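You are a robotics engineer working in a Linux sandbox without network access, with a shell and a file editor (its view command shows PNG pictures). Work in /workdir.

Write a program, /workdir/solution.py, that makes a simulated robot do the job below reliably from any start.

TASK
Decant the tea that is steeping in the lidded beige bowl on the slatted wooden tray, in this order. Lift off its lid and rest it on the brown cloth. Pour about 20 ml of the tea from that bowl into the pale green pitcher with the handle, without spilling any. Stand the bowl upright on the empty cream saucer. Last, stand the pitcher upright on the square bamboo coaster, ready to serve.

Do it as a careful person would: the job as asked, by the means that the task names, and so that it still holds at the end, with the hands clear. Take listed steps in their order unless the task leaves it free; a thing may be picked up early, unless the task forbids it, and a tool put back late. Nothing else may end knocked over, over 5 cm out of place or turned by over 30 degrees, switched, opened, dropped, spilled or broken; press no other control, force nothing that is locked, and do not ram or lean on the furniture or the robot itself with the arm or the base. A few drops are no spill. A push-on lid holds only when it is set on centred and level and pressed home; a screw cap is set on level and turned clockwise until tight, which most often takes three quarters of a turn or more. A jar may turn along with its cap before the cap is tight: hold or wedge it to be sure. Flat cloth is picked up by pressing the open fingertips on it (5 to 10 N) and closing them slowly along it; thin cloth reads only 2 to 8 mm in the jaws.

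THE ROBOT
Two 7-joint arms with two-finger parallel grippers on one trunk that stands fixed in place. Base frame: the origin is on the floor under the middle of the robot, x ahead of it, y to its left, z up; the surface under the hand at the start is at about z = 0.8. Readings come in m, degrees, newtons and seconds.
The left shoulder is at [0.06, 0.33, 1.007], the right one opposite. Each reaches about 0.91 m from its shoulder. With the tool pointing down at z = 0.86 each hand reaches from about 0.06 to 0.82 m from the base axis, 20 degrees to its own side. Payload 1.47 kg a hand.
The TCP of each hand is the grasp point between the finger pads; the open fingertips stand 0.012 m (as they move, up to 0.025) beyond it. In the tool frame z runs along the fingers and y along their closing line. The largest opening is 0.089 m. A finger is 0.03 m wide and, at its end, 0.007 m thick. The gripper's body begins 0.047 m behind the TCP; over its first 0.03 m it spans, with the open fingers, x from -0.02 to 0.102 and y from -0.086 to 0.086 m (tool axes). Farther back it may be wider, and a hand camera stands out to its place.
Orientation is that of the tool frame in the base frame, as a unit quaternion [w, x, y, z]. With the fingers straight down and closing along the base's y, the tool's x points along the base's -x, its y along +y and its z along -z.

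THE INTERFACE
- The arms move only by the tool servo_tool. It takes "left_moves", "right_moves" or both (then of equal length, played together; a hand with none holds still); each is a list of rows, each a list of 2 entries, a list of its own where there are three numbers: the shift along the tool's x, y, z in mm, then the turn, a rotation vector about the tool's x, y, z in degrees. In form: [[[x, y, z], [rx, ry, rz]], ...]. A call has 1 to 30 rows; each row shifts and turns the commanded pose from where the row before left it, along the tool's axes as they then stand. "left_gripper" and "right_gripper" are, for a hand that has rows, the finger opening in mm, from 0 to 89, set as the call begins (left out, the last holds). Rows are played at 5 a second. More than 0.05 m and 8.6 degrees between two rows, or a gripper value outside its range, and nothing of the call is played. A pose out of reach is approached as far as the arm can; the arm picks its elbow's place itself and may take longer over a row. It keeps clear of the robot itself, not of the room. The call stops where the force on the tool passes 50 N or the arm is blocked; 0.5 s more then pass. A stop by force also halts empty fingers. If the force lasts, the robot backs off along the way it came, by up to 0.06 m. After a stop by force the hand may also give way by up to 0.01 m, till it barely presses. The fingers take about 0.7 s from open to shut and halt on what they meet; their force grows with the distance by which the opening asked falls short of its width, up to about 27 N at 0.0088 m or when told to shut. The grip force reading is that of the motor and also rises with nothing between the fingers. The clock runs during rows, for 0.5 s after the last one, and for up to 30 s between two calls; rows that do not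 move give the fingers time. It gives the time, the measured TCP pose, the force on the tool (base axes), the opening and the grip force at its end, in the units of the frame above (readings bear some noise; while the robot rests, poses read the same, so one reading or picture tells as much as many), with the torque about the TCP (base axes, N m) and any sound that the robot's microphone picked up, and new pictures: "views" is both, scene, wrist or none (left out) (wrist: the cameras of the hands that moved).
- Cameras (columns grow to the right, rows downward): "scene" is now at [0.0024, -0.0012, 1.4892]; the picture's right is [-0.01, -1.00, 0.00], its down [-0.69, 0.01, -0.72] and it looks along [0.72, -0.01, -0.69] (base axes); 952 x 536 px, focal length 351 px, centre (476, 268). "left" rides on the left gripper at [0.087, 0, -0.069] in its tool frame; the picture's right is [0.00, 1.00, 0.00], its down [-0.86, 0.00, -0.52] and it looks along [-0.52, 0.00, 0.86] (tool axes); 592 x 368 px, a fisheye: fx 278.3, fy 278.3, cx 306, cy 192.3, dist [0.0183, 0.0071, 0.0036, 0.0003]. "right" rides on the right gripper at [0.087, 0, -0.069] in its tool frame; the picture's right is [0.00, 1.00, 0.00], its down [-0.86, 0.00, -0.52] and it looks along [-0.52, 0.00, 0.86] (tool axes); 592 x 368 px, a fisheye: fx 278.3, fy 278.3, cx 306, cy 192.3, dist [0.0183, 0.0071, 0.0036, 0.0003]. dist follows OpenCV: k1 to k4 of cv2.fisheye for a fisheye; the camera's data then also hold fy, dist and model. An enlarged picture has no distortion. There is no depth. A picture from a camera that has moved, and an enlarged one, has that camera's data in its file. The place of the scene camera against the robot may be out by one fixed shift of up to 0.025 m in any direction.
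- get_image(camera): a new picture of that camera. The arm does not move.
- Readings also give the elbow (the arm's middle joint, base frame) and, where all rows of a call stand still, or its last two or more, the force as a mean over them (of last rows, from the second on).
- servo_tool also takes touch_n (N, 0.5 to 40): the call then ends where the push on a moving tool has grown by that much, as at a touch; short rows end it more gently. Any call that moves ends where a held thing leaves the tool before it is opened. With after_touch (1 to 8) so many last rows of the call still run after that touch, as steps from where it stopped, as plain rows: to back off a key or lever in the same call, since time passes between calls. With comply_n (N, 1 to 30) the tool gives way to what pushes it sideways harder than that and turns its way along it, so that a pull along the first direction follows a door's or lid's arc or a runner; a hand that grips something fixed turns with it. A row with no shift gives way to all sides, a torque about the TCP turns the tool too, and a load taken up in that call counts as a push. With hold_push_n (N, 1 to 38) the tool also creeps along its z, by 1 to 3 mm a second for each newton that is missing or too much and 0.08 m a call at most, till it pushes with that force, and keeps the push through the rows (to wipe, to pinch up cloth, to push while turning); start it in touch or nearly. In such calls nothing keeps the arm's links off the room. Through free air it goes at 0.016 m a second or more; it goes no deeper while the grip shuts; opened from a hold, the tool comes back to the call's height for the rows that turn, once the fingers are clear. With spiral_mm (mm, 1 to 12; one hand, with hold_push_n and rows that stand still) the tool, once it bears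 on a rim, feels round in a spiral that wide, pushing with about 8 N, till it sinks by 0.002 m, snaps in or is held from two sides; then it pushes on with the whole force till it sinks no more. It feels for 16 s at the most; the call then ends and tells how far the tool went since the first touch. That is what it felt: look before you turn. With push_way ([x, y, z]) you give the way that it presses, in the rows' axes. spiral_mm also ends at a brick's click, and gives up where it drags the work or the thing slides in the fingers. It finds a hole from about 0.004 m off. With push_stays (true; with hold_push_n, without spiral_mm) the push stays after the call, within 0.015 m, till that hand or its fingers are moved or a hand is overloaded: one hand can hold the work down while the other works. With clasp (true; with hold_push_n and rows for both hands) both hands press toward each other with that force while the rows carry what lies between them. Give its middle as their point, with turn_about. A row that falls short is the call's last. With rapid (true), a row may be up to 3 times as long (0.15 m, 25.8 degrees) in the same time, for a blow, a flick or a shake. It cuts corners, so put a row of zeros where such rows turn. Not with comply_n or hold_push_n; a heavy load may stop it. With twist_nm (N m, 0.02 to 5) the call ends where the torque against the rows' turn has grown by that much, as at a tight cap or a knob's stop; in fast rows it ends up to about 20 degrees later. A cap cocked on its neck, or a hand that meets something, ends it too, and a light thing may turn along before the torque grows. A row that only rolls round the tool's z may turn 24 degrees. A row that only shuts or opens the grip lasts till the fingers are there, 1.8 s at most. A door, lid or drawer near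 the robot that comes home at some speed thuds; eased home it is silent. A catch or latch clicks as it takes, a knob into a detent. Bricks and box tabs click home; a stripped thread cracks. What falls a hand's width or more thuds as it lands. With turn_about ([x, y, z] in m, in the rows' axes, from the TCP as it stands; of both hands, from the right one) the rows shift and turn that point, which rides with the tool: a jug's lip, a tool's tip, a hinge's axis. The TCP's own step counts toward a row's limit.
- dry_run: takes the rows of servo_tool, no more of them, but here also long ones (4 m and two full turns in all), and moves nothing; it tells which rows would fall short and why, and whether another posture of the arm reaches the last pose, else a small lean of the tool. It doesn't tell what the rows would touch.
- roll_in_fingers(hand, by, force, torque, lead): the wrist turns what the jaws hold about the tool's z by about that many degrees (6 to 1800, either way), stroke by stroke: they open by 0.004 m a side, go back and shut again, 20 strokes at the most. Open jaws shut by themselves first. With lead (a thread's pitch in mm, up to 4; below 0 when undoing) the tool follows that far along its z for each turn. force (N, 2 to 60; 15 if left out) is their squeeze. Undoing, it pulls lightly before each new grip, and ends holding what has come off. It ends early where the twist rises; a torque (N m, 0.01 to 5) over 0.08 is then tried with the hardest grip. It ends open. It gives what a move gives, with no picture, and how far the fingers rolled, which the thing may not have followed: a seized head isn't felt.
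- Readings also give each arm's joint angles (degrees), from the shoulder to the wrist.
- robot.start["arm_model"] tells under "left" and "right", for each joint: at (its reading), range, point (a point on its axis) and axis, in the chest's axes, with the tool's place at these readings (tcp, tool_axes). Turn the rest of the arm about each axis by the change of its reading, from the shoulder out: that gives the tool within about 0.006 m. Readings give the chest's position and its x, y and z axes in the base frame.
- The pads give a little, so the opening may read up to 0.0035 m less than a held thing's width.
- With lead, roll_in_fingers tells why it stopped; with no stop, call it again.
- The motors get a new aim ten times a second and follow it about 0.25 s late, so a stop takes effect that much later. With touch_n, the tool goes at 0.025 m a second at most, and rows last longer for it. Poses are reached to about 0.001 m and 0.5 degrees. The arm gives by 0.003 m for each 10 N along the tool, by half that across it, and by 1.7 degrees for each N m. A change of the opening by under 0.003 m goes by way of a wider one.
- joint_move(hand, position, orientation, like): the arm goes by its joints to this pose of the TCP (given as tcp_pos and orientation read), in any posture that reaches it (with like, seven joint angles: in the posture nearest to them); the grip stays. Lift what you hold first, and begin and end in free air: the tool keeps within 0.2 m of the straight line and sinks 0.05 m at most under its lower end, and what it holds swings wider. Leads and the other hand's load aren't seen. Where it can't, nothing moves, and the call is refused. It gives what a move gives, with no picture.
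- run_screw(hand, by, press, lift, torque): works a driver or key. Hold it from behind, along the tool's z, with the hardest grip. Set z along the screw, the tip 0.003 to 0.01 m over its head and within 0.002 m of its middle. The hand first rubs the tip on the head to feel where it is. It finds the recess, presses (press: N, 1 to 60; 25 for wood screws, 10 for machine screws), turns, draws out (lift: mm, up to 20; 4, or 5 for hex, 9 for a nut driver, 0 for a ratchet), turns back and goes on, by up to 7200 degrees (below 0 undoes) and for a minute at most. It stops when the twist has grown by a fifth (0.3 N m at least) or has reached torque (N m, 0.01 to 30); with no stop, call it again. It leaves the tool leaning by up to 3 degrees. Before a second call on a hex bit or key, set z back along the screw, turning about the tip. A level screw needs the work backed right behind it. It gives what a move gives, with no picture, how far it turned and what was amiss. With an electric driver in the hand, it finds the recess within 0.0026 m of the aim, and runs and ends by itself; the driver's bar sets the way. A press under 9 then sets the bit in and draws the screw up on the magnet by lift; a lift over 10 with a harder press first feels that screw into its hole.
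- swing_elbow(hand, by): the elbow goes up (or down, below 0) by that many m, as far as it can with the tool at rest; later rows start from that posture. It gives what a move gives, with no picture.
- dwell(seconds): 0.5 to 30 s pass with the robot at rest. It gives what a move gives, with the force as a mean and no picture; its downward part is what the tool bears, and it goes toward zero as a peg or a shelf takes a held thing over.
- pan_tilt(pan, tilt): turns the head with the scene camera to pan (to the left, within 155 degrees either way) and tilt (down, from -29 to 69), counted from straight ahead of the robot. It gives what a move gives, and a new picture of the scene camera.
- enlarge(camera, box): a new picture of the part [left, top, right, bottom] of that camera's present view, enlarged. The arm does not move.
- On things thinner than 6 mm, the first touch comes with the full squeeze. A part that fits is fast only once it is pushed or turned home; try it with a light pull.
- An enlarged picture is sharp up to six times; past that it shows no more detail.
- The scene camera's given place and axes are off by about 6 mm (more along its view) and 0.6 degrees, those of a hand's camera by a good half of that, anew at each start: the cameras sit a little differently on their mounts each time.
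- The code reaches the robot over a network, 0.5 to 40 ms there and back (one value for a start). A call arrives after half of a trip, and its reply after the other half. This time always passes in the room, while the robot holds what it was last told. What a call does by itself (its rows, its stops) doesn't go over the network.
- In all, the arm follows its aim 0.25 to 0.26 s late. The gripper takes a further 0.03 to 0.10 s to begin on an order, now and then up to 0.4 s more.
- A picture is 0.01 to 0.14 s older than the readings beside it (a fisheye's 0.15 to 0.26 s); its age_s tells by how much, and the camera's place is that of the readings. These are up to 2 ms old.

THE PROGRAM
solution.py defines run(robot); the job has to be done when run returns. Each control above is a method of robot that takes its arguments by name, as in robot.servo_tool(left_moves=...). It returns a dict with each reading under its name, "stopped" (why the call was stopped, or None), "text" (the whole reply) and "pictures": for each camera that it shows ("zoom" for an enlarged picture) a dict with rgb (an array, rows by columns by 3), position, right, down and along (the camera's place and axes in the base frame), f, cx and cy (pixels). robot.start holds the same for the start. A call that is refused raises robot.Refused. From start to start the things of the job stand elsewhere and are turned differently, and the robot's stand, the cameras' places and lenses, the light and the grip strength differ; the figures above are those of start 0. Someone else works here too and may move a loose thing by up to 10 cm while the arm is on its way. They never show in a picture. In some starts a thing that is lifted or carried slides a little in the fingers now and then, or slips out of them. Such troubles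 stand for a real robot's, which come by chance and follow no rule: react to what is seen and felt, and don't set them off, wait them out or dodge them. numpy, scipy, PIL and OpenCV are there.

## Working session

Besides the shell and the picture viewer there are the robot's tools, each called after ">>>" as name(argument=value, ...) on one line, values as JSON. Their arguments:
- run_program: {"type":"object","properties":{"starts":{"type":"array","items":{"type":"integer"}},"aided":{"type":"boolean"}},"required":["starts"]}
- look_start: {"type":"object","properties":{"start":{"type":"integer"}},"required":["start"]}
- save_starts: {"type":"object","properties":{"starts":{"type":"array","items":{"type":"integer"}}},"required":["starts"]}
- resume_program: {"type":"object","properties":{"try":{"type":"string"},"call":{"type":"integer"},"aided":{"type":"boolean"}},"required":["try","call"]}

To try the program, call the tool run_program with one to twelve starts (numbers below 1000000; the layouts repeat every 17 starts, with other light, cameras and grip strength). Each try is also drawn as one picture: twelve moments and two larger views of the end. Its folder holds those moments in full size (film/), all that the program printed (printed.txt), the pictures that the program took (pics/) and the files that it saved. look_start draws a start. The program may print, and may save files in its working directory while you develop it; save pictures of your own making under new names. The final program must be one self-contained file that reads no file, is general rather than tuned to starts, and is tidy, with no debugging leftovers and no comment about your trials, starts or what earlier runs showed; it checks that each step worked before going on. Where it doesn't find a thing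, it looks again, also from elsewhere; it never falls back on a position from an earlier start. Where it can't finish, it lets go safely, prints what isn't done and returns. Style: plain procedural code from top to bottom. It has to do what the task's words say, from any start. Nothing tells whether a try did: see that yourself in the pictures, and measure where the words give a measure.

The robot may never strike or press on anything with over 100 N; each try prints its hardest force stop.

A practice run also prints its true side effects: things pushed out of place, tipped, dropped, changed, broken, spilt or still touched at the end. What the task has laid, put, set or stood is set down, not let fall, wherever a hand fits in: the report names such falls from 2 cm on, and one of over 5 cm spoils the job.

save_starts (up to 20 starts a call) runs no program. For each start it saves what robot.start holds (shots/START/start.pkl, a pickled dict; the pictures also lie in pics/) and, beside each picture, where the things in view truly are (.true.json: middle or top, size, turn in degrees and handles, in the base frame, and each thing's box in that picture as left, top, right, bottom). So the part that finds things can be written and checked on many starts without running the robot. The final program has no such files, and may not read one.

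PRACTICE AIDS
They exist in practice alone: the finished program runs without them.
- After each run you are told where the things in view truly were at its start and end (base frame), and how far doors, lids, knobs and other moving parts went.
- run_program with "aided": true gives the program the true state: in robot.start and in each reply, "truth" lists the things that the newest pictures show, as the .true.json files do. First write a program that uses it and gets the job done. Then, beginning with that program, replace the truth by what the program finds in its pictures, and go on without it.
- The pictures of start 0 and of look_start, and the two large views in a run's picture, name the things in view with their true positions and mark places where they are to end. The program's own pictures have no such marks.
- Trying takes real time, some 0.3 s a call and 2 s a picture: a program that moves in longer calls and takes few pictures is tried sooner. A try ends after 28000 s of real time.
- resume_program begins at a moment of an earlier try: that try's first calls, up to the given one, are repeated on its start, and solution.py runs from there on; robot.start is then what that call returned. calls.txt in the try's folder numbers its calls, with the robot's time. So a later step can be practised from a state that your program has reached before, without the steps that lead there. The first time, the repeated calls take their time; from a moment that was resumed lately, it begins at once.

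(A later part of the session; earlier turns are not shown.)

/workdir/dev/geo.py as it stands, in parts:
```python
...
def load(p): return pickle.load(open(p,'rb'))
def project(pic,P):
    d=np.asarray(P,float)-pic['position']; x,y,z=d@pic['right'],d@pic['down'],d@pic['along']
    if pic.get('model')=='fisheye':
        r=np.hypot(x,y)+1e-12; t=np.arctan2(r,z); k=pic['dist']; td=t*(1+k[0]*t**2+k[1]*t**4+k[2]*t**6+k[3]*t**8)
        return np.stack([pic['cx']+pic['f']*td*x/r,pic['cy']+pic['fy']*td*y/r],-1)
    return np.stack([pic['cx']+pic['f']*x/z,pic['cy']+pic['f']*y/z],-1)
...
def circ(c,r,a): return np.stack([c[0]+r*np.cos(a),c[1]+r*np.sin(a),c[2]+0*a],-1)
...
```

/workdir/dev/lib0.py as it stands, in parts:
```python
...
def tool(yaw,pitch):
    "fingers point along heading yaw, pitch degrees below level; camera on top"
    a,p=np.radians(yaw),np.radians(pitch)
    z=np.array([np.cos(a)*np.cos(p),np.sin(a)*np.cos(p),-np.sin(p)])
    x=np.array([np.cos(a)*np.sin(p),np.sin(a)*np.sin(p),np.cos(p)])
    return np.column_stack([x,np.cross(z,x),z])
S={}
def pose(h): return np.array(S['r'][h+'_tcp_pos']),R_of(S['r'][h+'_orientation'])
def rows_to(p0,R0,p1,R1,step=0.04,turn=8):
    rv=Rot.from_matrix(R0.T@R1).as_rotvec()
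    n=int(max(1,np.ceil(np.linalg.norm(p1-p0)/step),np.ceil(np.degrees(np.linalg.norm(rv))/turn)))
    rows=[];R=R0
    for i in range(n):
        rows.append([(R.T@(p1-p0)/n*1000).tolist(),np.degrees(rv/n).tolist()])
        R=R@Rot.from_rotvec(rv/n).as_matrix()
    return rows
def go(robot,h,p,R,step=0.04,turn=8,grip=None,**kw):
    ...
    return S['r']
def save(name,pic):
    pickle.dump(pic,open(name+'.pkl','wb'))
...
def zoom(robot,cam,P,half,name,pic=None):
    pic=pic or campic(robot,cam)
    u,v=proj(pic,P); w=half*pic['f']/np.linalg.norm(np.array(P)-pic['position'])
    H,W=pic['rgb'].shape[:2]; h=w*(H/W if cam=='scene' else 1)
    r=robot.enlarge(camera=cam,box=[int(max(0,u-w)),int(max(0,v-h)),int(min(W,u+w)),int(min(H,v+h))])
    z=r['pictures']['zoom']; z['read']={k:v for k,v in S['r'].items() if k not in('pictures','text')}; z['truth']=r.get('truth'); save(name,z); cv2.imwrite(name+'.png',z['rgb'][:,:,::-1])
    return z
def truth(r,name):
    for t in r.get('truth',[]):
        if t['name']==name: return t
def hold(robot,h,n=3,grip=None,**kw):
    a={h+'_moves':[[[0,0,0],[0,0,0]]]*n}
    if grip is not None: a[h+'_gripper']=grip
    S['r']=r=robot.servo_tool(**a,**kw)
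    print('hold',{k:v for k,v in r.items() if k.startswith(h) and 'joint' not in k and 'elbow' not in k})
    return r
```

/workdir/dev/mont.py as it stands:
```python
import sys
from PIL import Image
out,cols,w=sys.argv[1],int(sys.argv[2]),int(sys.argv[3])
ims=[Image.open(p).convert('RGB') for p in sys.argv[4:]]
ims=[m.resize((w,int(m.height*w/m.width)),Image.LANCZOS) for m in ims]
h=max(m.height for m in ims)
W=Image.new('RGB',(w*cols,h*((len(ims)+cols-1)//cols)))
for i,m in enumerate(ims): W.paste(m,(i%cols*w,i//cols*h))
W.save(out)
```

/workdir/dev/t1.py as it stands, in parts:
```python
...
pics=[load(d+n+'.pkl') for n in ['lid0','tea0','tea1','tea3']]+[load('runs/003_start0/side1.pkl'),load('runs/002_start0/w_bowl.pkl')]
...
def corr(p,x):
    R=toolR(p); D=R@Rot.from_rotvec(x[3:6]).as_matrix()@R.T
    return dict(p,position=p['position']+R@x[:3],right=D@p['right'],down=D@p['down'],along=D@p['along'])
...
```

View /workdir/dev/m.png

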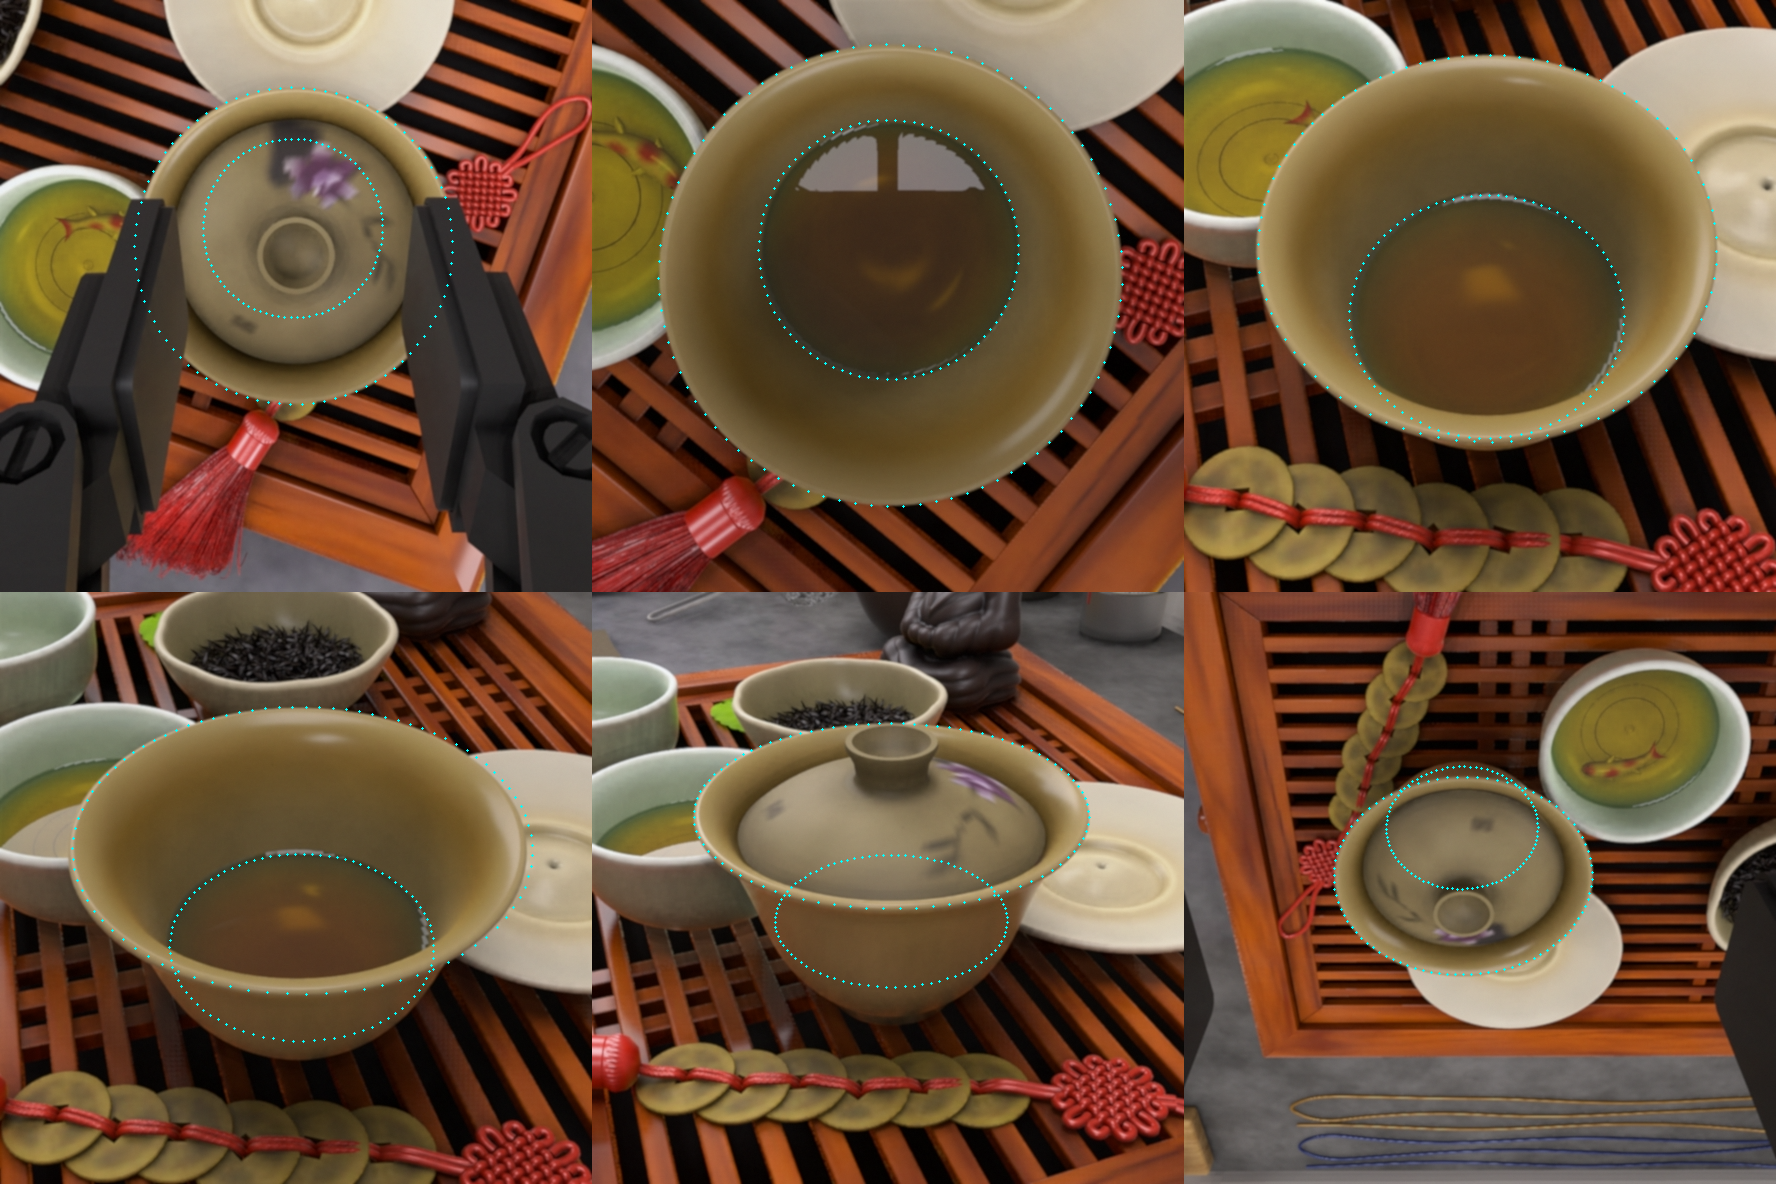

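```bash
cd /workdir; cat > dev/t2.py <<'E'
exec(open('dev/t1.py').read().split('x=np.array')[0])
x=np.load('dev/cal0.npy')
prof=[(46,55.3),(43.5,53),(41.3,50.5),(39.5,47.5),(38,44),(36.8,40),(35.6,35),(34.5,30),(33.2,25),(31.3,20),(28.3,15),(24,10),(18,6),(16.5,4),(16.5,0)]
ims=[]
for p in (pics[4],pics[3]):
    q=corr(p,x); im=cv2.resize(p['rgb'],None,fx=1.6,fy=1.6,interpolation=cv2.INTER_CUBIC)
    im=(255*(im/255.)**0.7).astype(np.uint8)
    for r,h in prof:
        P=project(q,circ([x[6],x[7],0.85+h/1000],r/1000,np.linspace(0,2*np.pi,100)))
        for u in P: cv2.circle(im,(int(u[0]*1.6),int(u[1]*1.6)),0,(0,255,255),-1)
    ims.append(im)
cv2.imwrite('dev/m.png',np.hstack(ims)[:,:,::-1])
E
python3 dev/t2.py
```

```text
(no output)
```

View /workdir/dev/m.png

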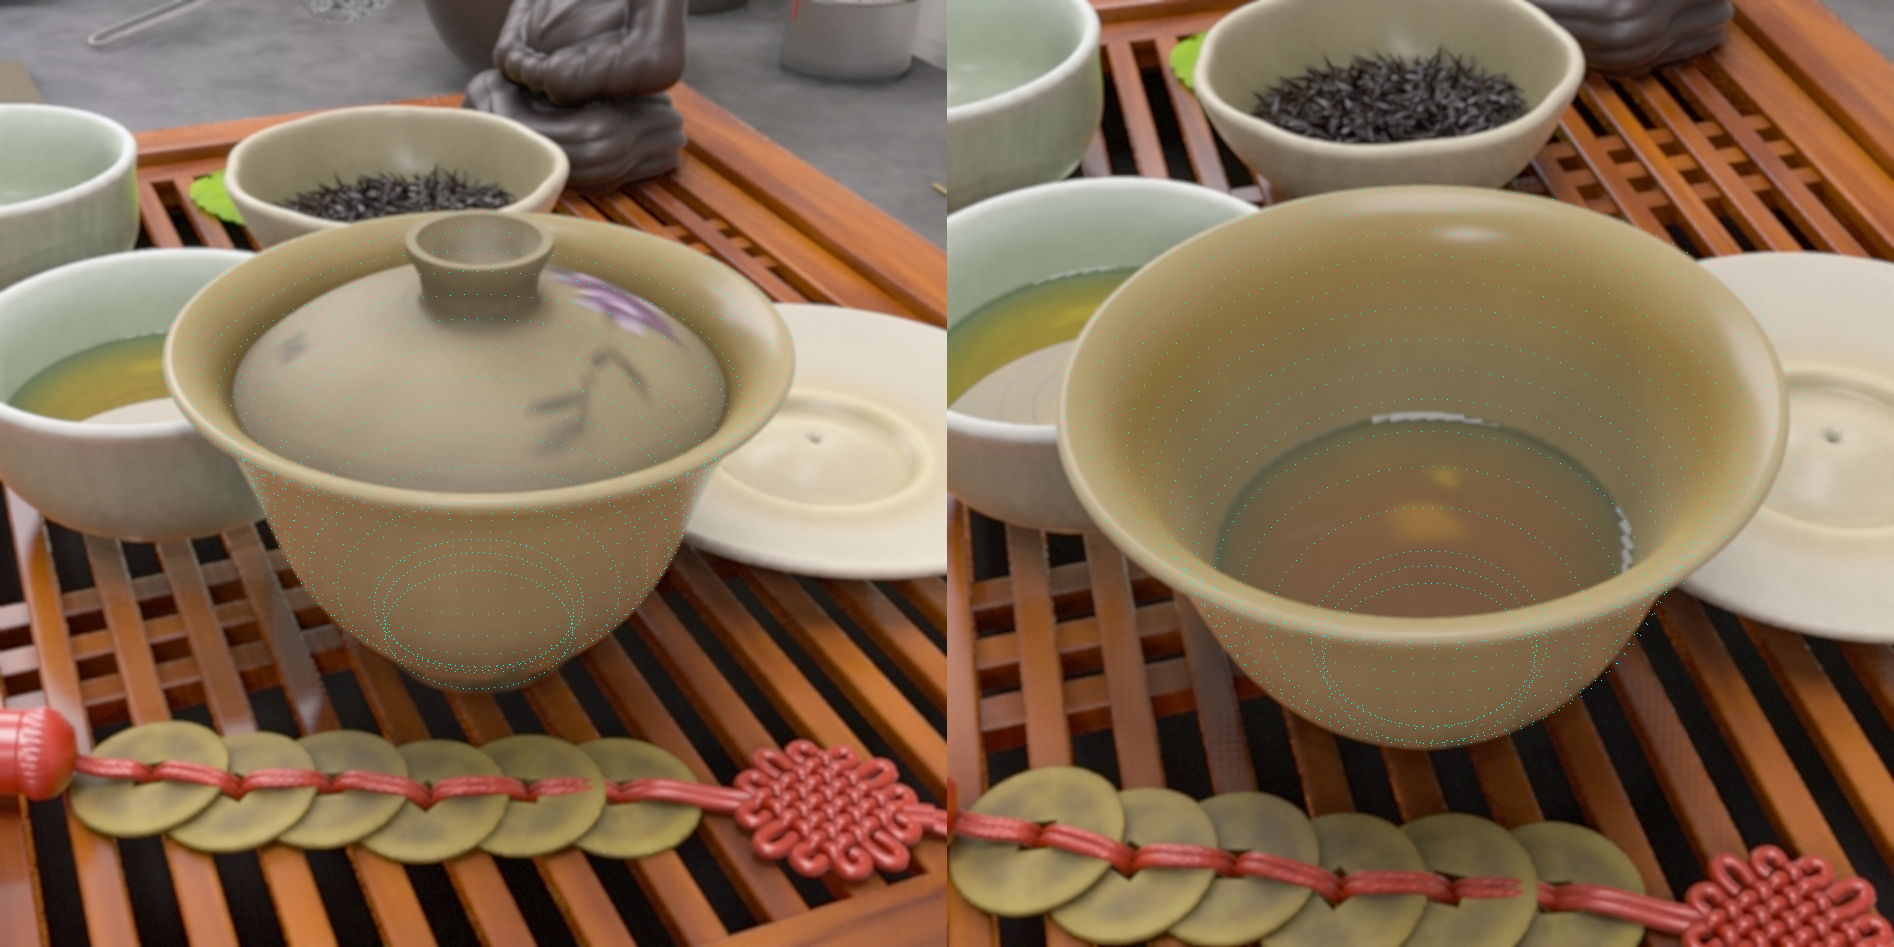

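```bash
cd /workdir; cat >> dev/lib0.py <<'E'
def brief(r,*names):
    for n in names:
        t=truth(r,n)
        if t: print('  ',n,{k:v for k,v in t.items() if k not in('name','box','handles')})
def weigh(robot,h,n):
    f=[robot.dwell(seconds=30)[h+'_mean force'] for i in range(n)]
    print('weigh',np.round(np.mean(f,0),3),[x[2] for x in f])
E
cat dev/lib0.py > solution.py; cat >> solution.py <<'E'
def run(robot):
    S['r']=robot.start
    S['r']=robot.dwell(seconds=0.5)
    B=np.array([0.674,-0.177,0.8815])
    R=tool(85,12)
    G=B-0.006*R[:,2]
    go(robot,'right',G-0.07*R[:,2],R)
    hold(robot,'right')
    weigh(robot,'right',4)
    go(robot,'right',G,R,step=0.005,touch_n=3)
    r=hold(robot,'right',views='wrist'); brief(r,'gaiwan bowl')
    r=hold(robot,'right',6,60,views='wrist'); brief(r,'gaiwan bowl')
    r=go(robot,'right',G+[0,0,0.06],R,step=0.006,views='wrist'); brief(r,'gaiwan bowl')
    hold(robot,'right')
    weigh(robot,'right',4)
    G=np.array([0.45,-0.15,0.98]); R=tool(90,12)
    r=go(robot,'right',G,R,step=0.015,views='wrist'); brief(r,'gaiwan bowl')
    go(robot,'left',[0.40,0.25,1.12],tool(-90,90))
    go(robot,'left',[0.45,0.12,0.98],tool(-90,0))
    hold(robot,'left')
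    zoom(robot,'left',G,0.07,'held0')
    zoom(robot,'right',G,0.07,'held1')
    go(robot,'left',[0.45,0.12,1.10],tool(-90,0))
    for p in (30,50,60):
        R=tool(90,p)
        r=go(robot,'right',G,R,turn=3,views='wrist'); brief(r,'gaiwan bowl')
        hold(robot,'right',8)
        zoom(robot,'right',G,0.07,'tilt%d'%p)
E
```

```text
(no output)
```

>>> resume_program(try="004_start0", call=37, aided=true)

```text
start 0: the program ran to its end; ended at 328 s after 37 calls; force stops 0; side effects: gaiwan tipped; spilled 5 ml or g; spilled 5 ml, and the words allow no drop; cup was pushed out of place; something was spilt; picture: runs/005_start0/film.png
truly, at the start (base frame, m): gaiwan lid middle [0.674, -0.177, 0.909], turned -90.0 degrees; tea cloth middle [0.563, 0.282, 0.803]; gaiwan bowl middle [0.674, -0.177, 0.878], turned -90.0 degrees; tea pitcher middle [0.37, -0.004, 0.837], turned 112.0 degrees; gaiwan saucer middle [0.756, -0.153, 0.857], turned -90.0 degrees; bamboo coaster middle [0.407, -0.232, 0.804], turned 33.0 degrees; tea cup middle [0.61, -0.005, 0.866], turned -90.0 degrees; third tassel lock tip middle [0.536, -0.176, 0.842], turned to 0.1 degrees (shut -80.0, open 80.0); second tassel lock tip middle [0.537, -0.169, 0.843], turned to 0.1 degrees (shut -80.0, open 80.0); fourth tassel lock tip middle [0.538, -0.184, 0.842], turned to 0.0 degrees (shut -80.0, open 80.0); fifth tassel lock tip middle [0.538, -0.191, 0.84], turned to 0.0 degrees (shut -80.0, open 80.0); first tassel lock tip middle [0.535, -0.161, 0.841], turned to 1.1 degrees (shut -80.0, open 80.0); fourth tassel lock middle [0.568, -0.187, 0.858], turned to -0.1 degrees (shut -80.0, open 80.0); third tassel lock middle [0.568, -0.182, 0.858], turned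 to -0.1 degrees (shut -80.0, open 80.0); fifth tassel lock middle [0.568, -0.191, 0.857], turned to -0.1 degrees (shut -80.0, open 80.0); second tassel lock middle [0.569, -0.178, 0.858], turned to -0.1 degrees (shut -80.0, open 80.0)
truly, at the end (base frame, m): gaiwan lid middle [0.563, 0.282, 0.816], turned -59.0 degrees; tea cloth middle [0.563, 0.282, 0.803]; gaiwan bowl middle [0.602, -0.155, 0.88], turned -153.0 degrees; tea pitcher middle [0.37, -0.004, 0.837], turned 112.0 degrees; gaiwan saucer middle [0.756, -0.152, 0.857], turned -90.0 degrees; bamboo coaster middle [0.407, -0.232, 0.804], turned 33.0 degrees; second tassel lock tip middle [0.537, -0.169, 0.842], turned to 1.5 degrees (shut -80.0, open 80.0); first tassel lock tip middle [0.535, -0.161, 0.84], turned to 3.9 degrees (shut -80.0, open 80.0); third tassel lock tip middle [0.536, -0.176, 0.842], turned to 1.6 degrees (shut -80.0, open 80.0); fourth tassel lock tip middle [0.538, -0.183, 0.842], turned to -0.5 degrees (shut -80.0, open 80.0); second tassel lock middle [0.569, -0.177, 0.858], turned to -1.3 degrees (shut -80.0, open 80.0); third tassel lock middle [0.568, -0.182, 0.858], turned to -1.4 degrees (shut -80.0, open 80.0); first tassel lock middle [0.569, -0.173, 0.857], turned to -1.3 degrees (shut -80.0, open 80.0); fourth tassel lock middle [0.568, -0.187, 0.858], turned to -1.4 degrees (shut -80.0, open 80.0); fifth tassel lock middle [0.568, -0.191, 0.857], turned to -1.3 degrees (shut -80.0, open 80.0); tassel middle [0.595, -0.189, 0.858], turned to 0.9 degrees (shut -70.0, open 70.0)
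truly, parts that move: third tassel lock tip turns from -80 (shut) to 80 (open) degrees: 0.1 at the start, 0.1 to 1.6 on the way, 1.6 at the end; second tassel lock tip turns from -80 (shut) to 80 (open) degrees: 0.1 at the start, 0.1 to 1.5 on the way, 1.5 at the end; fourth tassel lock tip turns from -80 (shut) to 80 (open) degrees: 0 at the start, -0.5 to 0 on the way, -0.5 at the end; fifth tassel lock tip turns from -80 (shut) to 80 (open) degrees: 0 at the start, -0.3 to 0 on the way, -0.3 at the end; first tassel lock tip turns from -80 (shut) to 80 (open) degrees: 1.1 at the start, 1.1 to 3.9 on the way, 3.9 at the end; fourth tassel lock turns from -80 (shut) to 80 (open) degrees: -0.1 at the start, -1.4 to -0.1 on the way, -1.4 at the end; third tassel lock turns from -80 (shut) to 80 (open) degrees: -0.1 at the start, -1.4 to -0.1 on the way, -1.4 at the end; fifth tassel lock turns from -80 (shut) to 80 (open) degrees: -0.1 at the start, -1.3 to -0.1 on the way, -1.3 at the end
0.042] [-0.05, -0.07, -0.05, 0.0]
right to [ 0.45 -0.15  0.98] err [-0.6 -0.2 -1.1] 0.29 [5.8, 2.0, -14.2, 137.8, 76.4, 86.4, -140.1] [1.1, 0.1, -0.4] 0.0601
   gaiwan bowl {'centre': [0.602, -0.155, 0.88], 'size': [0.092, 0.092, 0.057], 'yaw': -153.0, 'tilt': 57, 'foot_top_z': [0.813, 0.947]}
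left to [0.4  0.25 1.12] err [-1.3  0.9  0.3] 0.16 [11.7, -24.0, 1.1, 115.0, 0.5, 89.2, -77.4] [-0.1, -1.1, 0.6] 0.0888
left to [0.45 0.12 0.98] err [ 1.8 -0.9 -0.8] 0.36 [21.1, 10.9, -27.9, 137.1, 87.2, 97.9, -147.3] [-0.2, -0.3, 0.2] 0.0888
hold {'left_tcp_pos': [0.4518, 0.1192, 0.9792], 'left_orientation': [-0.5, -0.498, 0.501, -0.5], 'left_force': [0.1, 0.2, 0.1], 'left_mean force': [0.22, 0.09, 0.07], 'left_ft_torque': [0.0, 0.0, 0.0], 'left_width': 0.0888, 'left_gripper_force': 0.0}
left to [0.45 0.12 1.1 ] err [-0.4  0.6  0.8] 0.3 [21.4, -7.9, -26.5, 136.0, 84.4, 91.3, -128.9] [0.8, 0.4, -0.2] 0.0888
right to [ 0.45 -0.15  0.98] err [ 0.  -0.3  0.8] 0.28 [8.4, -7.0, -10.1, 137.1, 64.5, 71.6, -126.2] [0.1, -0.5, -0.3] 0.0601
   gaiwan bowl {'centre': [0.602, -0.155, 0.88], 'size': [0.092, 0.092, 0.057], 'yaw': -153.0, 'tilt': 57, 'foot_top_z': [0.813, 0.947]}
hold {'right_tcp_pos': [0.45, -0.1503, 0.9808], 'right_orientation': [-0.355, 0.613, 0.611, 0.355], 'right_force': [-0.2, 0.4, 0.5], 'right_mean force': [-0.1, 0.09, -0.15], 'right_ft_torque': [-0.01, -0.01, 0.05], 'right_width': 0.0601, 'right_gripper_force': 0.1}
right to [ 0.45 -0.15  0.98] err [ 0.1 -0.5  0.1] 0.24 [10.0, -12.0, -2.8, 134.8, 46.1, 61.0, -107.8] [-0.8, -0.1, 0.1] 0.0601
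   gaiwan bowl {'centre': [0.602, -0.155, 0.88], 'size': [0.092, 0.092, 0.057], 'yaw': -153.0, 'tilt': 57, 'foot_top_z': [0.813, 0.947]}
hold {'right_tcp_pos': [0.45, -0.1506, 0.9799], 'right_orientation': [-0.242, 0.663, 0.666, 0.241], 'right_force': [0.9, -0.6, -0.2], 'right_mean force': [-0.12, -0.04, 0.15], 'right_ft_torque': [0.02, -0.01, -0.01], 'right_width': 0.0601, 'right_gripper_force': 0.0}
right to [ 0.45 -0.15  0.98] err [-0.1  0.6 -0.6] 0.26 [10.1, -12.9, 1.6, 133.4, 35.5, 58.1, -97.1] [-0.8, 0.4, 1.0] 0.0601
   gaiwan bowl {'centre': [0.602, -0.155, 0.88], 'size': [0.092, 0.092, 0.057], 'yaw': -153.0, 'tilt': 57, 'foot_top_z': [0.813, 0.947]}
hold {'right_tcp_pos': [0.4499, -0.1495, 0.9794], 'right_orientation': [-0.18, 0.683, 0.683, 0.185], 'right_force': [-1.1, -1.1, -0.2], 'right_mean force': [0.23, 0.06, -0.16], 'right_ft_torque': [0.0, -0.02, -0.03], 'right_width': 0.0601, 'right_gripper_force': 0.1}
```

```bash
cd /workdir; d=$(ls -d runs/* | tail -1); echo $d; cut -c1-330 $d/printed.txt | grep -v '^left'; python3 dev/mont.py dev/m.png 3 592 $d/held?.png $d/tilt??.png $(ls $d/pics/*right.png | sed -n 3p); cat $d/calls.txt | tail -3
```

```text
runs/005_start0
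right to [ 0.6675 -0.2511  0.8973] err [-0.   0.3  1. ] 0.34 [-3.3, 46.9, -17.1, 86.6, 83.7, 97.3, -134.9] [-0.1, 0.0, 0.4] 0.0889
hold {'right_tcp_pos': [0.6672, -0.2508, 0.8982], 'right_orientation': [-0.422, 0.574, 0.524, 0.467], 'right_force': [-0.8, 0.2, -0.9], 'right_mean force': [-0.11, -0.07, -0.05], 'right_ft_torque': [-0.02, 0.02, 0.01], 'right_width': 0.0889, 'right_gripper_force': 0.1}
weigh [-0.008 -0.007  0.   ] [0.01, 0.0, 0.0, -0.01]
stopped stopped in row 12 (right hand): the force on the tool changed by as much as was asked; the commanded pose now lies on the row's line, as far along as the tool got
right to [ 0.6735 -0.1828  0.8827] err [ -1.5 -19.5   4.8] 0.42 [0.1, 47.0, -14.6, 87.8, 85.4, 92.7, -134.7] [1.5, -0.9, 0.5] 0.0889
hold {'right_tcp_pos': [0.672, -0.2025, 0.8863], 'right_orientation': [-0.427, 0.574, 0.525, 0.462], 'right_force': [-0.1, -0.1, 1.5], 'right_mean force': [0.31, -0.54, 0.32], 'right_ft_torque': [-0.07, 0.0, 0.03], 'right_width': 0.0889, 'right_gripper_force': 0.1}
   gaiwan bowl {'centre': [0.674, -0.177, 0.878], 'size': [0.092, 0.092, 0.057], 'yaw': -90.0, 'tilt': 0, 'foot_top_z': [0.85, 0.906]}
hold {'right_tcp_pos': [0.6721, -0.2026, 0.8862], 'right_orientation': [-0.427, 0.573, 0.526, 0.461], 'right_force': [0.7, 0.4, -0.6], 'right_mean force': [0.2, -0.81, 0.1], 'right_ft_torque': [-0.02, 0.0, 0.0], 'right_width': 0.0614, 'right_gripper_force': 4.1}
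   gaiwan bowl {'centre': [0.676, -0.164, 0.882], 'size': [0.092, 0.092, 0.057], 'yaw': -79.0, 'tilt': 14, 'foot_top_z': [0.842, 0.921]}
stopped stopped in row 4 (right hand): the held thing left the tool; the commanded pose is now the measured one
right to [ 0.6735 -0.1828  0.9427] err [ -1.4 -15.4 -45.7] 0.31 [0.4, 45.8, -14.3, 88.2, 85.3, 92.3, -133.9] [-0.7, -0.7, 0.7] 0.0601
   gaiwan bowl {'centre': [0.677, -0.161, 0.883], 'size': [0.092, 0.092, 0.057], 'yaw': -82.0, 'tilt': 25, 'foot_top_z': [0.836, 0.929]}
hold {'right_tcp_pos': [0.6723, -0.1985, 0.8968], 'right_orientation': [-0.427, 0.573, 0.526, 0.461], 'right_force': [0.3, 0.6, -0.3], 'right_mean force': [-0.1, -0.06, 0.04], 'right_ft_torque': [-0.02, 0.03, -0.03], 'right_width': 0.0601, 'right_gripper_force': 0.0}
weigh [-0.005 -0.065 -0.042] [-0.05, -0.07, -0.05, 0.0]
right to [ 0.45 -0.15  0.98] err [-0.6 -0.2 -1.1] 0.29 [5.8, 2.0, -14.2, 137.8, 76.4, 86.4, -140.1] [1.1, 0.1, -0.4] 0.0601
   gaiwan bowl {'centre': [0.602, -0.155, 0.88], 'size': [0.092, 0.092, 0.057], 'yaw': -153.0, 'tilt': 57, 'foot_top_z': [0.813, 0.947]}
hold {'left_tcp_pos': [0.4518, 0.1192, 0.9792], 'left_orientation': [-0.5, -0.498, 0.501, -0.5], 'left_force': [0.1, 0.2, 0.1], 'left_mean force': [0.22, 0.09, 0.07], 'left_ft_torque': [0.0, 0.0, 0.0], 'left_width': 0.0888, 'left_gripper_force': 0.0}
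right to [ 0.45 -0.15  0.98] err [ 0.  -0.3  0.8] 0.28 [8.4, -7.0, -10.1, 137.1, 64.5, 71.6, -126.2] [0.1, -0.5, -0.3] 0.0601
   gaiwan bowl {'centre': [0.602, -0.155, 0.88], 'size': [0.092, 0.092, 0.057], 'yaw': -153.0, 'tilt': 57, 'foot_top_z': [0.813, 0.947]}
hold {'right_tcp_pos': [0.45, -0.1503, 0.9808], 'right_orientation': [-0.355, 0.613, 0.611, 0.355], 'right_force': [-0.2, 0.4, 0.5], 'right_mean force': [-0.1, 0.09, -0.15], 'right_ft_torque': [-0.01, -0.01, 0.05], 'right_width': 0.0601, 'right_gripper_force': 0.1}
right to [ 0.45 -0.15  0.98] err [ 0.1 -0.5  0.1] 0.24 [10.0, -12.0, -2.8, 134.8, 46.1, 61.0, -107.8] [-0.8, -0.1, 0.1] 0.0601
   gaiwan bowl {'centre': [0.602, -0.155, 0.88], 'size': [0.092, 0.092, 0.057], 'yaw': -153.0, 'tilt': 57, 'foot_top_z': [0.813, 0.947]}
hold {'right_tcp_pos': [0.45, -0.1506, 0.9799], 'right_orientation': [-0.242, 0.663, 0.666, 0.241], 'right_force': [0.9, -0.6, -0.2], 'right_mean force': [-0.12, -0.04, 0.15], 'right_ft_torque': [0.02, -0.01, -0.01], 'right_width': 0.0601, 'right_gripper_force': 0.0}
right to [ 0.45 -0.15  0.98] err [-0.1  0.6 -0.6] 0.26 [10.1, -12.9, 1.6, 133.4, 35.5, 58.1, -97.1] [-0.8, 0.4, 1.0] 0.0601
   gaiwan bowl {'centre': [0.602, -0.155, 0.88], 'size': [0.092, 0.092, 0.057], 'yaw': -153.0, 'tilt': 57, 'foot_top_z': [0.813, 0.947]}
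hold {'right_tcp_pos': [0.4499, -0.1495, 0.9794], 'right_orientation': [-0.18, 0.683, 0.683, 0.185], 'right_force': [-1.1, -1.1, -0.2], 'right_mean force': [0.23, 0.06, -0.16], 'right_ft_torque': [0.0, -0.02, -0.03], 'right_width': 0.0601, 'right_gripper_force': 0.1}
72 327.9 s servo_tool
73 327.9 s get_image
74 327.9 s enlarge
```

View /workdir/dev/m.png

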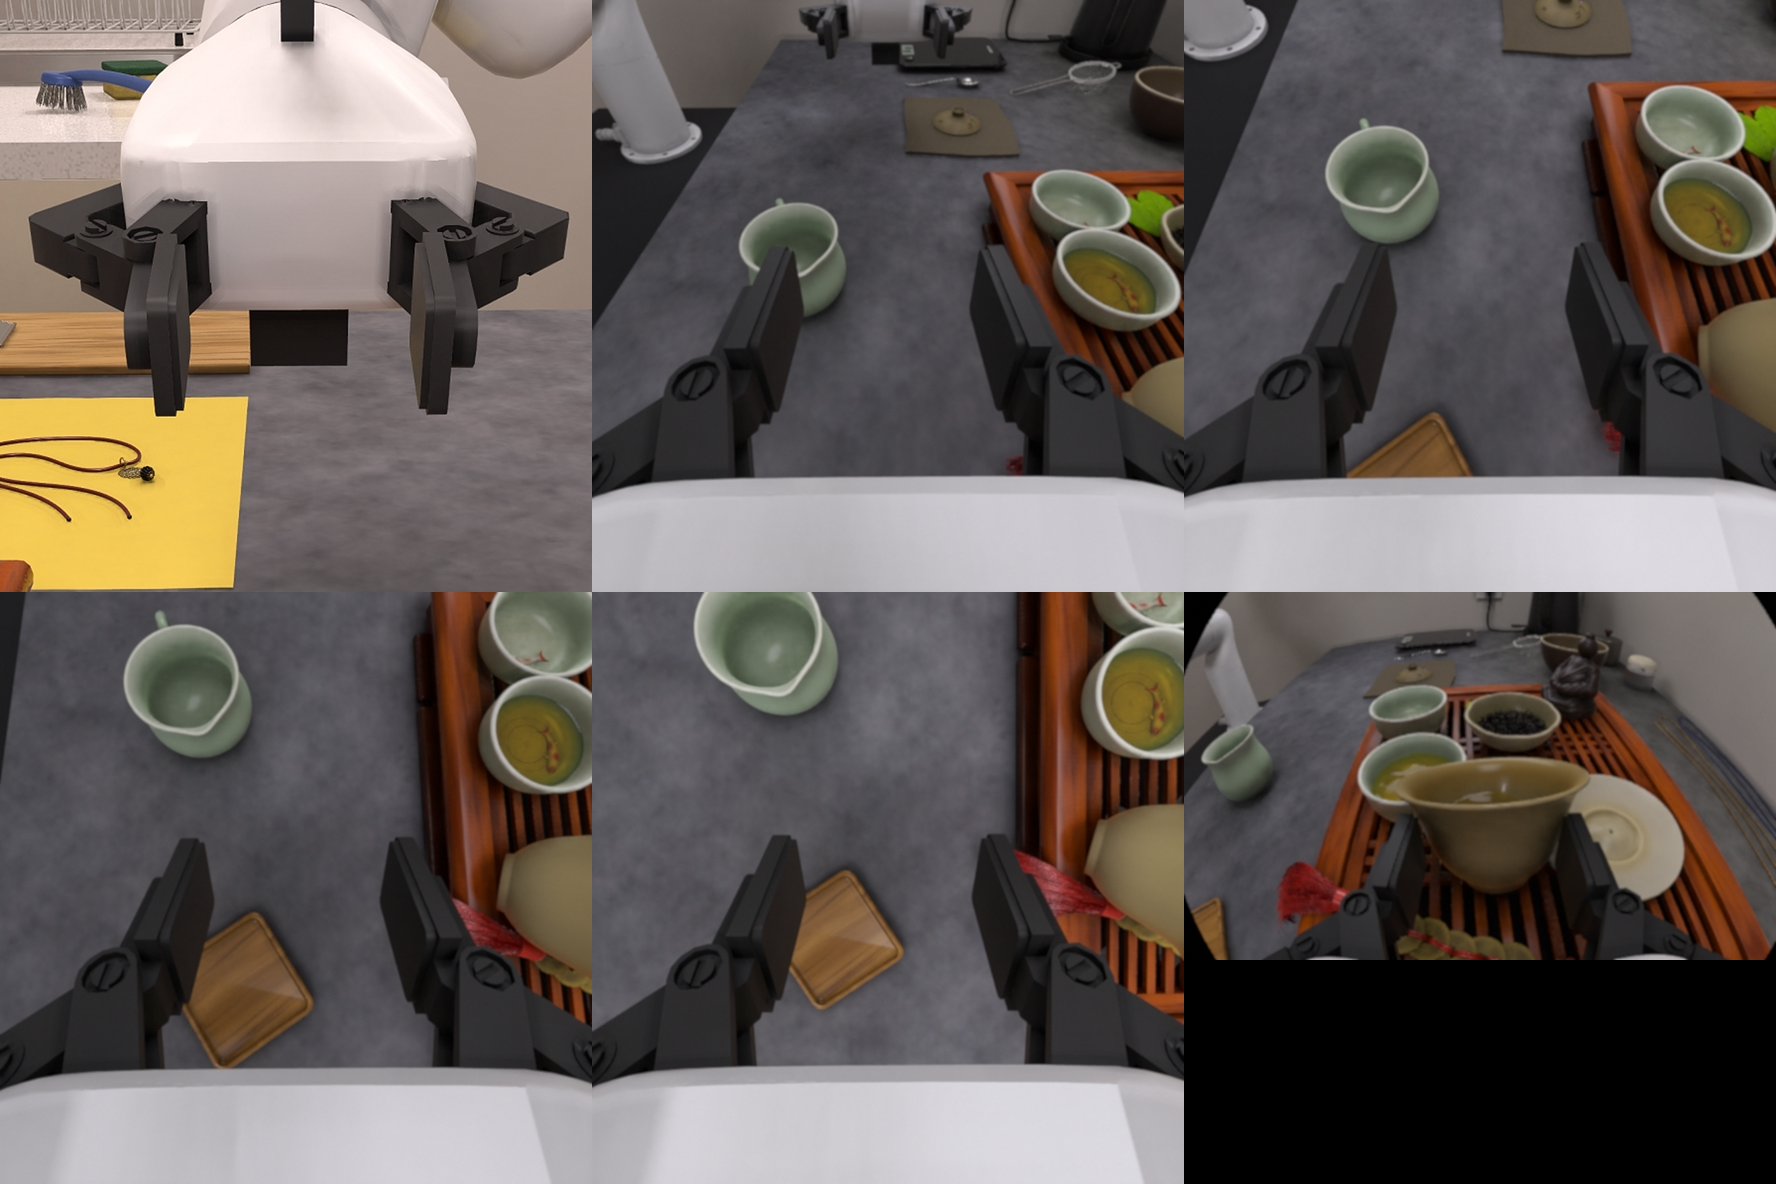

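```bash
cd /workdir; d=runs/005_start0; ls $d/pics $d/film; sed -n 36,50p $d/calls.txt; python3 dev/mont.py dev/m.png 2 950 $(ls $d/pics/*right.png | sed -n 1,2p) $d/film/04* $d/film/05*
```

```text
runs/005_start0/film:
00_0s.png
01_14s.png
02_19s.png
03_31s.png
04_43s.png
05_48s.png
06_112s.png
07_142s.png
08_212s.png
09_273s.png
10_303s.png
11_328s.png

runs/005_start0/pics:
045_zoom.json
045_zoom.png
059_right.json
059_right.png
060_right.json
060_right.png
061_right.json
061_right.png
071_right.json
071_right.png
075_left.json
075_left.png
076_zoom.json
076_zoom.png
077_right.json
077_right.png
078_zoom.json
078_zoom.png
080_right.json
080_right.png
083_right.json
083_right.png
084_zoom.json
084_zoom.png
085_right.json
085_right.png
087_right.json
087_right.png
088_zoom.json
088_zoom.png
089_right.json
089_right.png
091_right.json
091_right.png
092_zoom.json
092_zoom.png
36 47.3 s get_image
37 47.3 s enlarge
38 48.4 s dwell
39 49.4 s servo_tool
40 50.5 s servo_tool
41 81.1 s dwell
42 111.6 s dwell
43 142.1 s dwell
44 172.6 s dwell
45 175.5 s servo_tool
46 176.6 s servo_tool
47 178.8 s servo_tool
48 179.9 s servo_tool
49 181.1 s servo_tool
50 211.6 s dwell
```

View /workdir/dev/m.png

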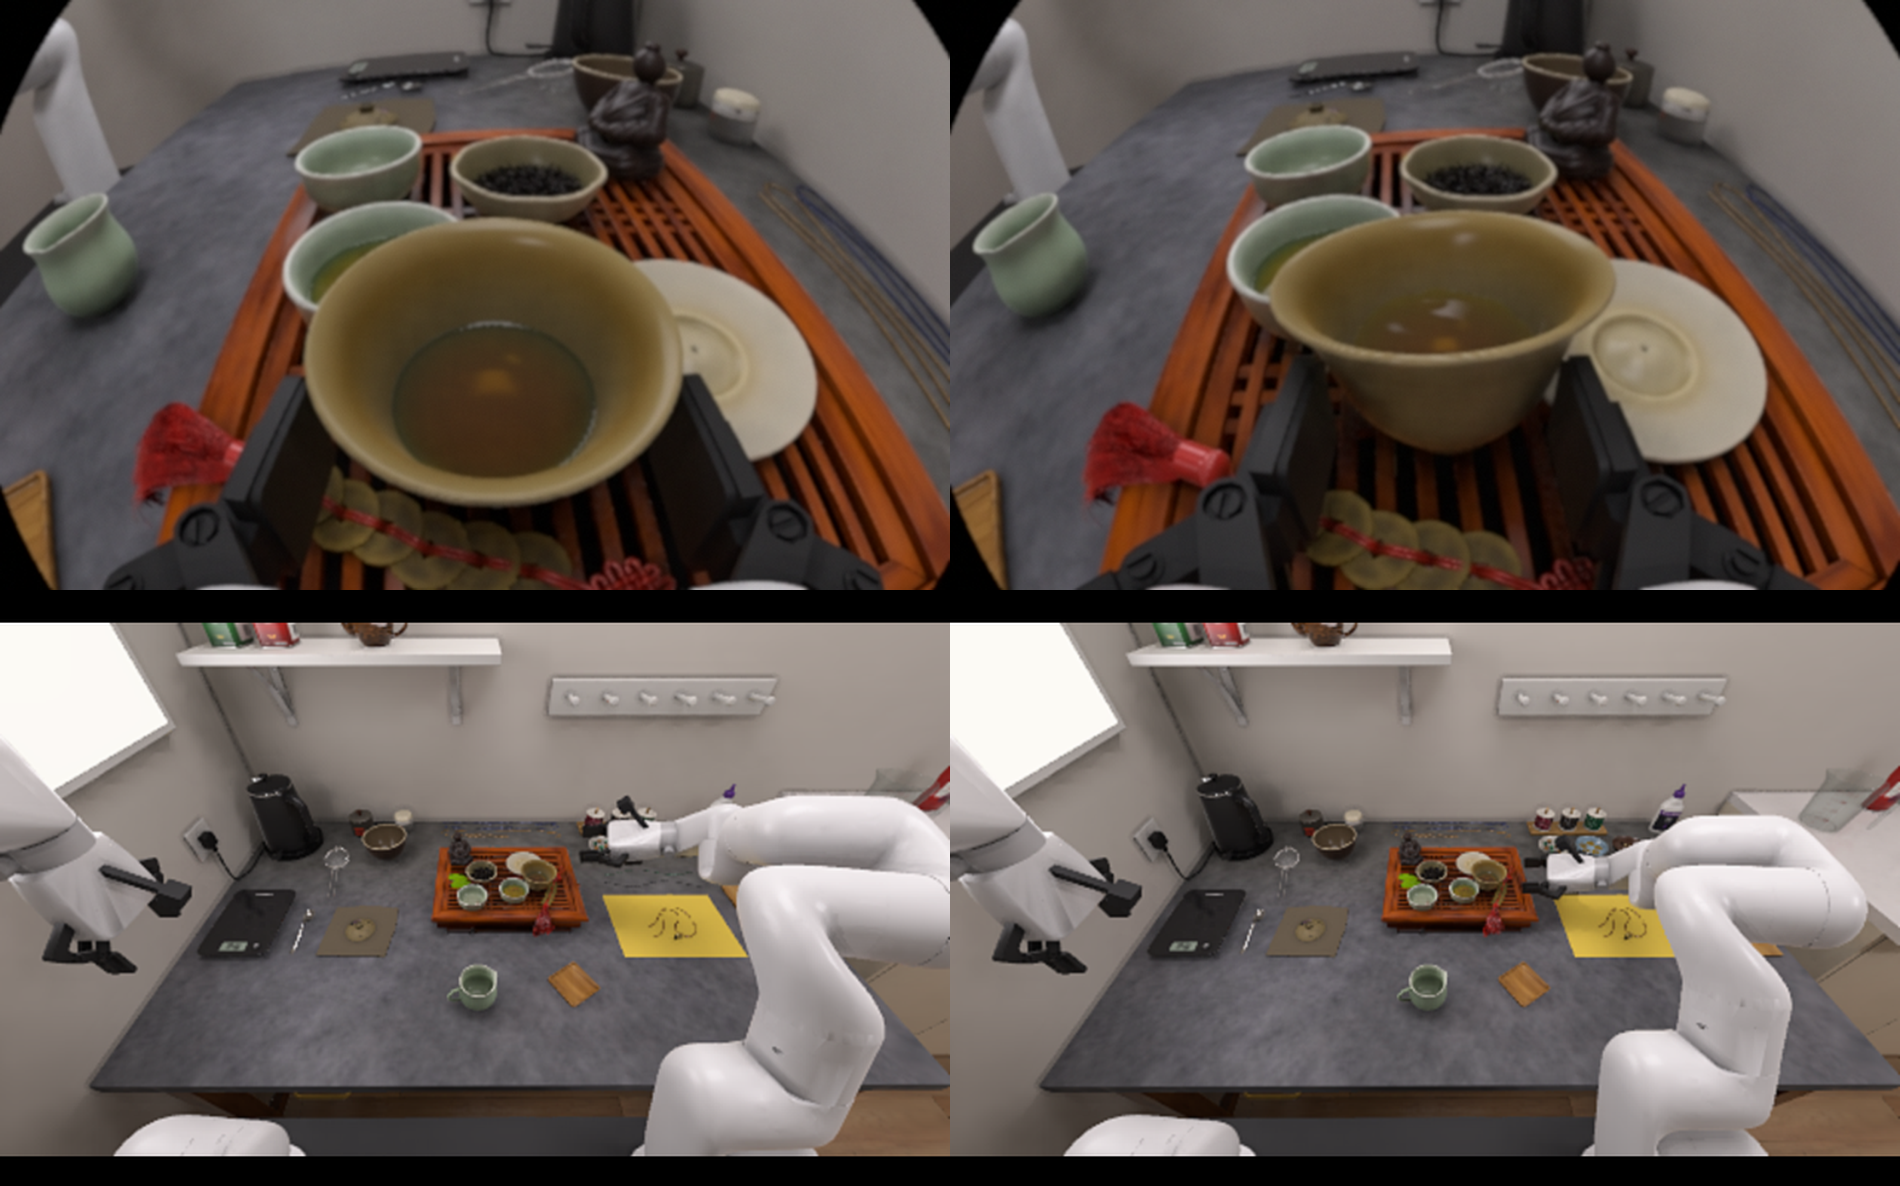

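```bash
cd /workdir; python3 - <<'E'
s=open('dev/lib0.py').read()
a=s.index('def go('); b=s.index('def save(')
s=s[:a]+'''CMD={}
def go(robot,h,p,R,step=0.04,turn=8,grip=None,rest=0,quiet=False,**kw):
    p0,R0=CMD.get(h) or pose(h)
    p=np.array(p,float)
    rows=rows_to(p0,R0,p,R,step,turn)+[[[0,0,0],[0,0,0]]]*rest
    CMD[h]=(p,R)
    for i in range(0,len(rows),30):
        a={h+'_moves':rows[i:i+30]}
        if grip is not None: a[h+'_gripper']=grip
        S['r']=robot.servo_tool(**a,**kw)
        if S['r']['stopped']: print('stopped',S['r']['stopped']); CMD[h]=pose(h); break
    p1,R1=pose(h); r=S['r']
    print(h[0],np.round(p,4),'err',np.round((p1-p)*1000,1),round(np.degrees(Rot.from_matrix(R1.T@R).magnitude()),2),'' if quiet else r[h+'_joint angles'],r.get(h+'_mean force',r[h+'_force']),r[h+'_width'],r[h+'_gripper_force'])
    return r
'''+s[b:]
s=s.replace("if t: print('  ',n,{k:v for k,v in t.items() if k not in('name','box','handles')})","if t: print('    ',n,t['centre'],t.get('yaw'),t.get('tilt'))")
open('dev/lib0.py','w').write(s)
E
cat dev/lib0.py > solution.py; cat >> solution.py <<'E'
def run(robot):
    S['r']=robot.start
    S['r']=robot.dwell(seconds=0.5)
    B=np.array([0.674,-0.177,0.881])
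    R=tool(85,6)
    G=B-0.006*R[:,2]
    go(robot,'right',G-0.07*R[:,2],R,rest=3)
    go(robot,'right',G-0.03*R[:,2],R,step=0.008,rest=3,views='wrist')
    for d in (24,20,16,12,8,4,0):
        r=go(robot,'right',G-d/1000*R[:,2],R,step=0.002,rest=3,quiet=True); brief(r,'gaiwan bowl','gaiwan saucer')
    r=hold(robot,'right',views='wrist')
    for w in (85,81,77,72,65):
        r=go(robot,'right',G,R,grip=w,rest=3,quiet=True); brief(r,'gaiwan bowl')
    r=go(robot,'right',G+[0,0,0.02],R,step=0.004,rest=3,views='wrist'); brief(r,'gaiwan bowl')
    if r['stopped']: return
    r=go(robot,'right',G+[0,0,0.08],R,step=0.01,rest=10,views='wrist'); brief(r,'gaiwan bowl')
E
```

```text
(no output)
```

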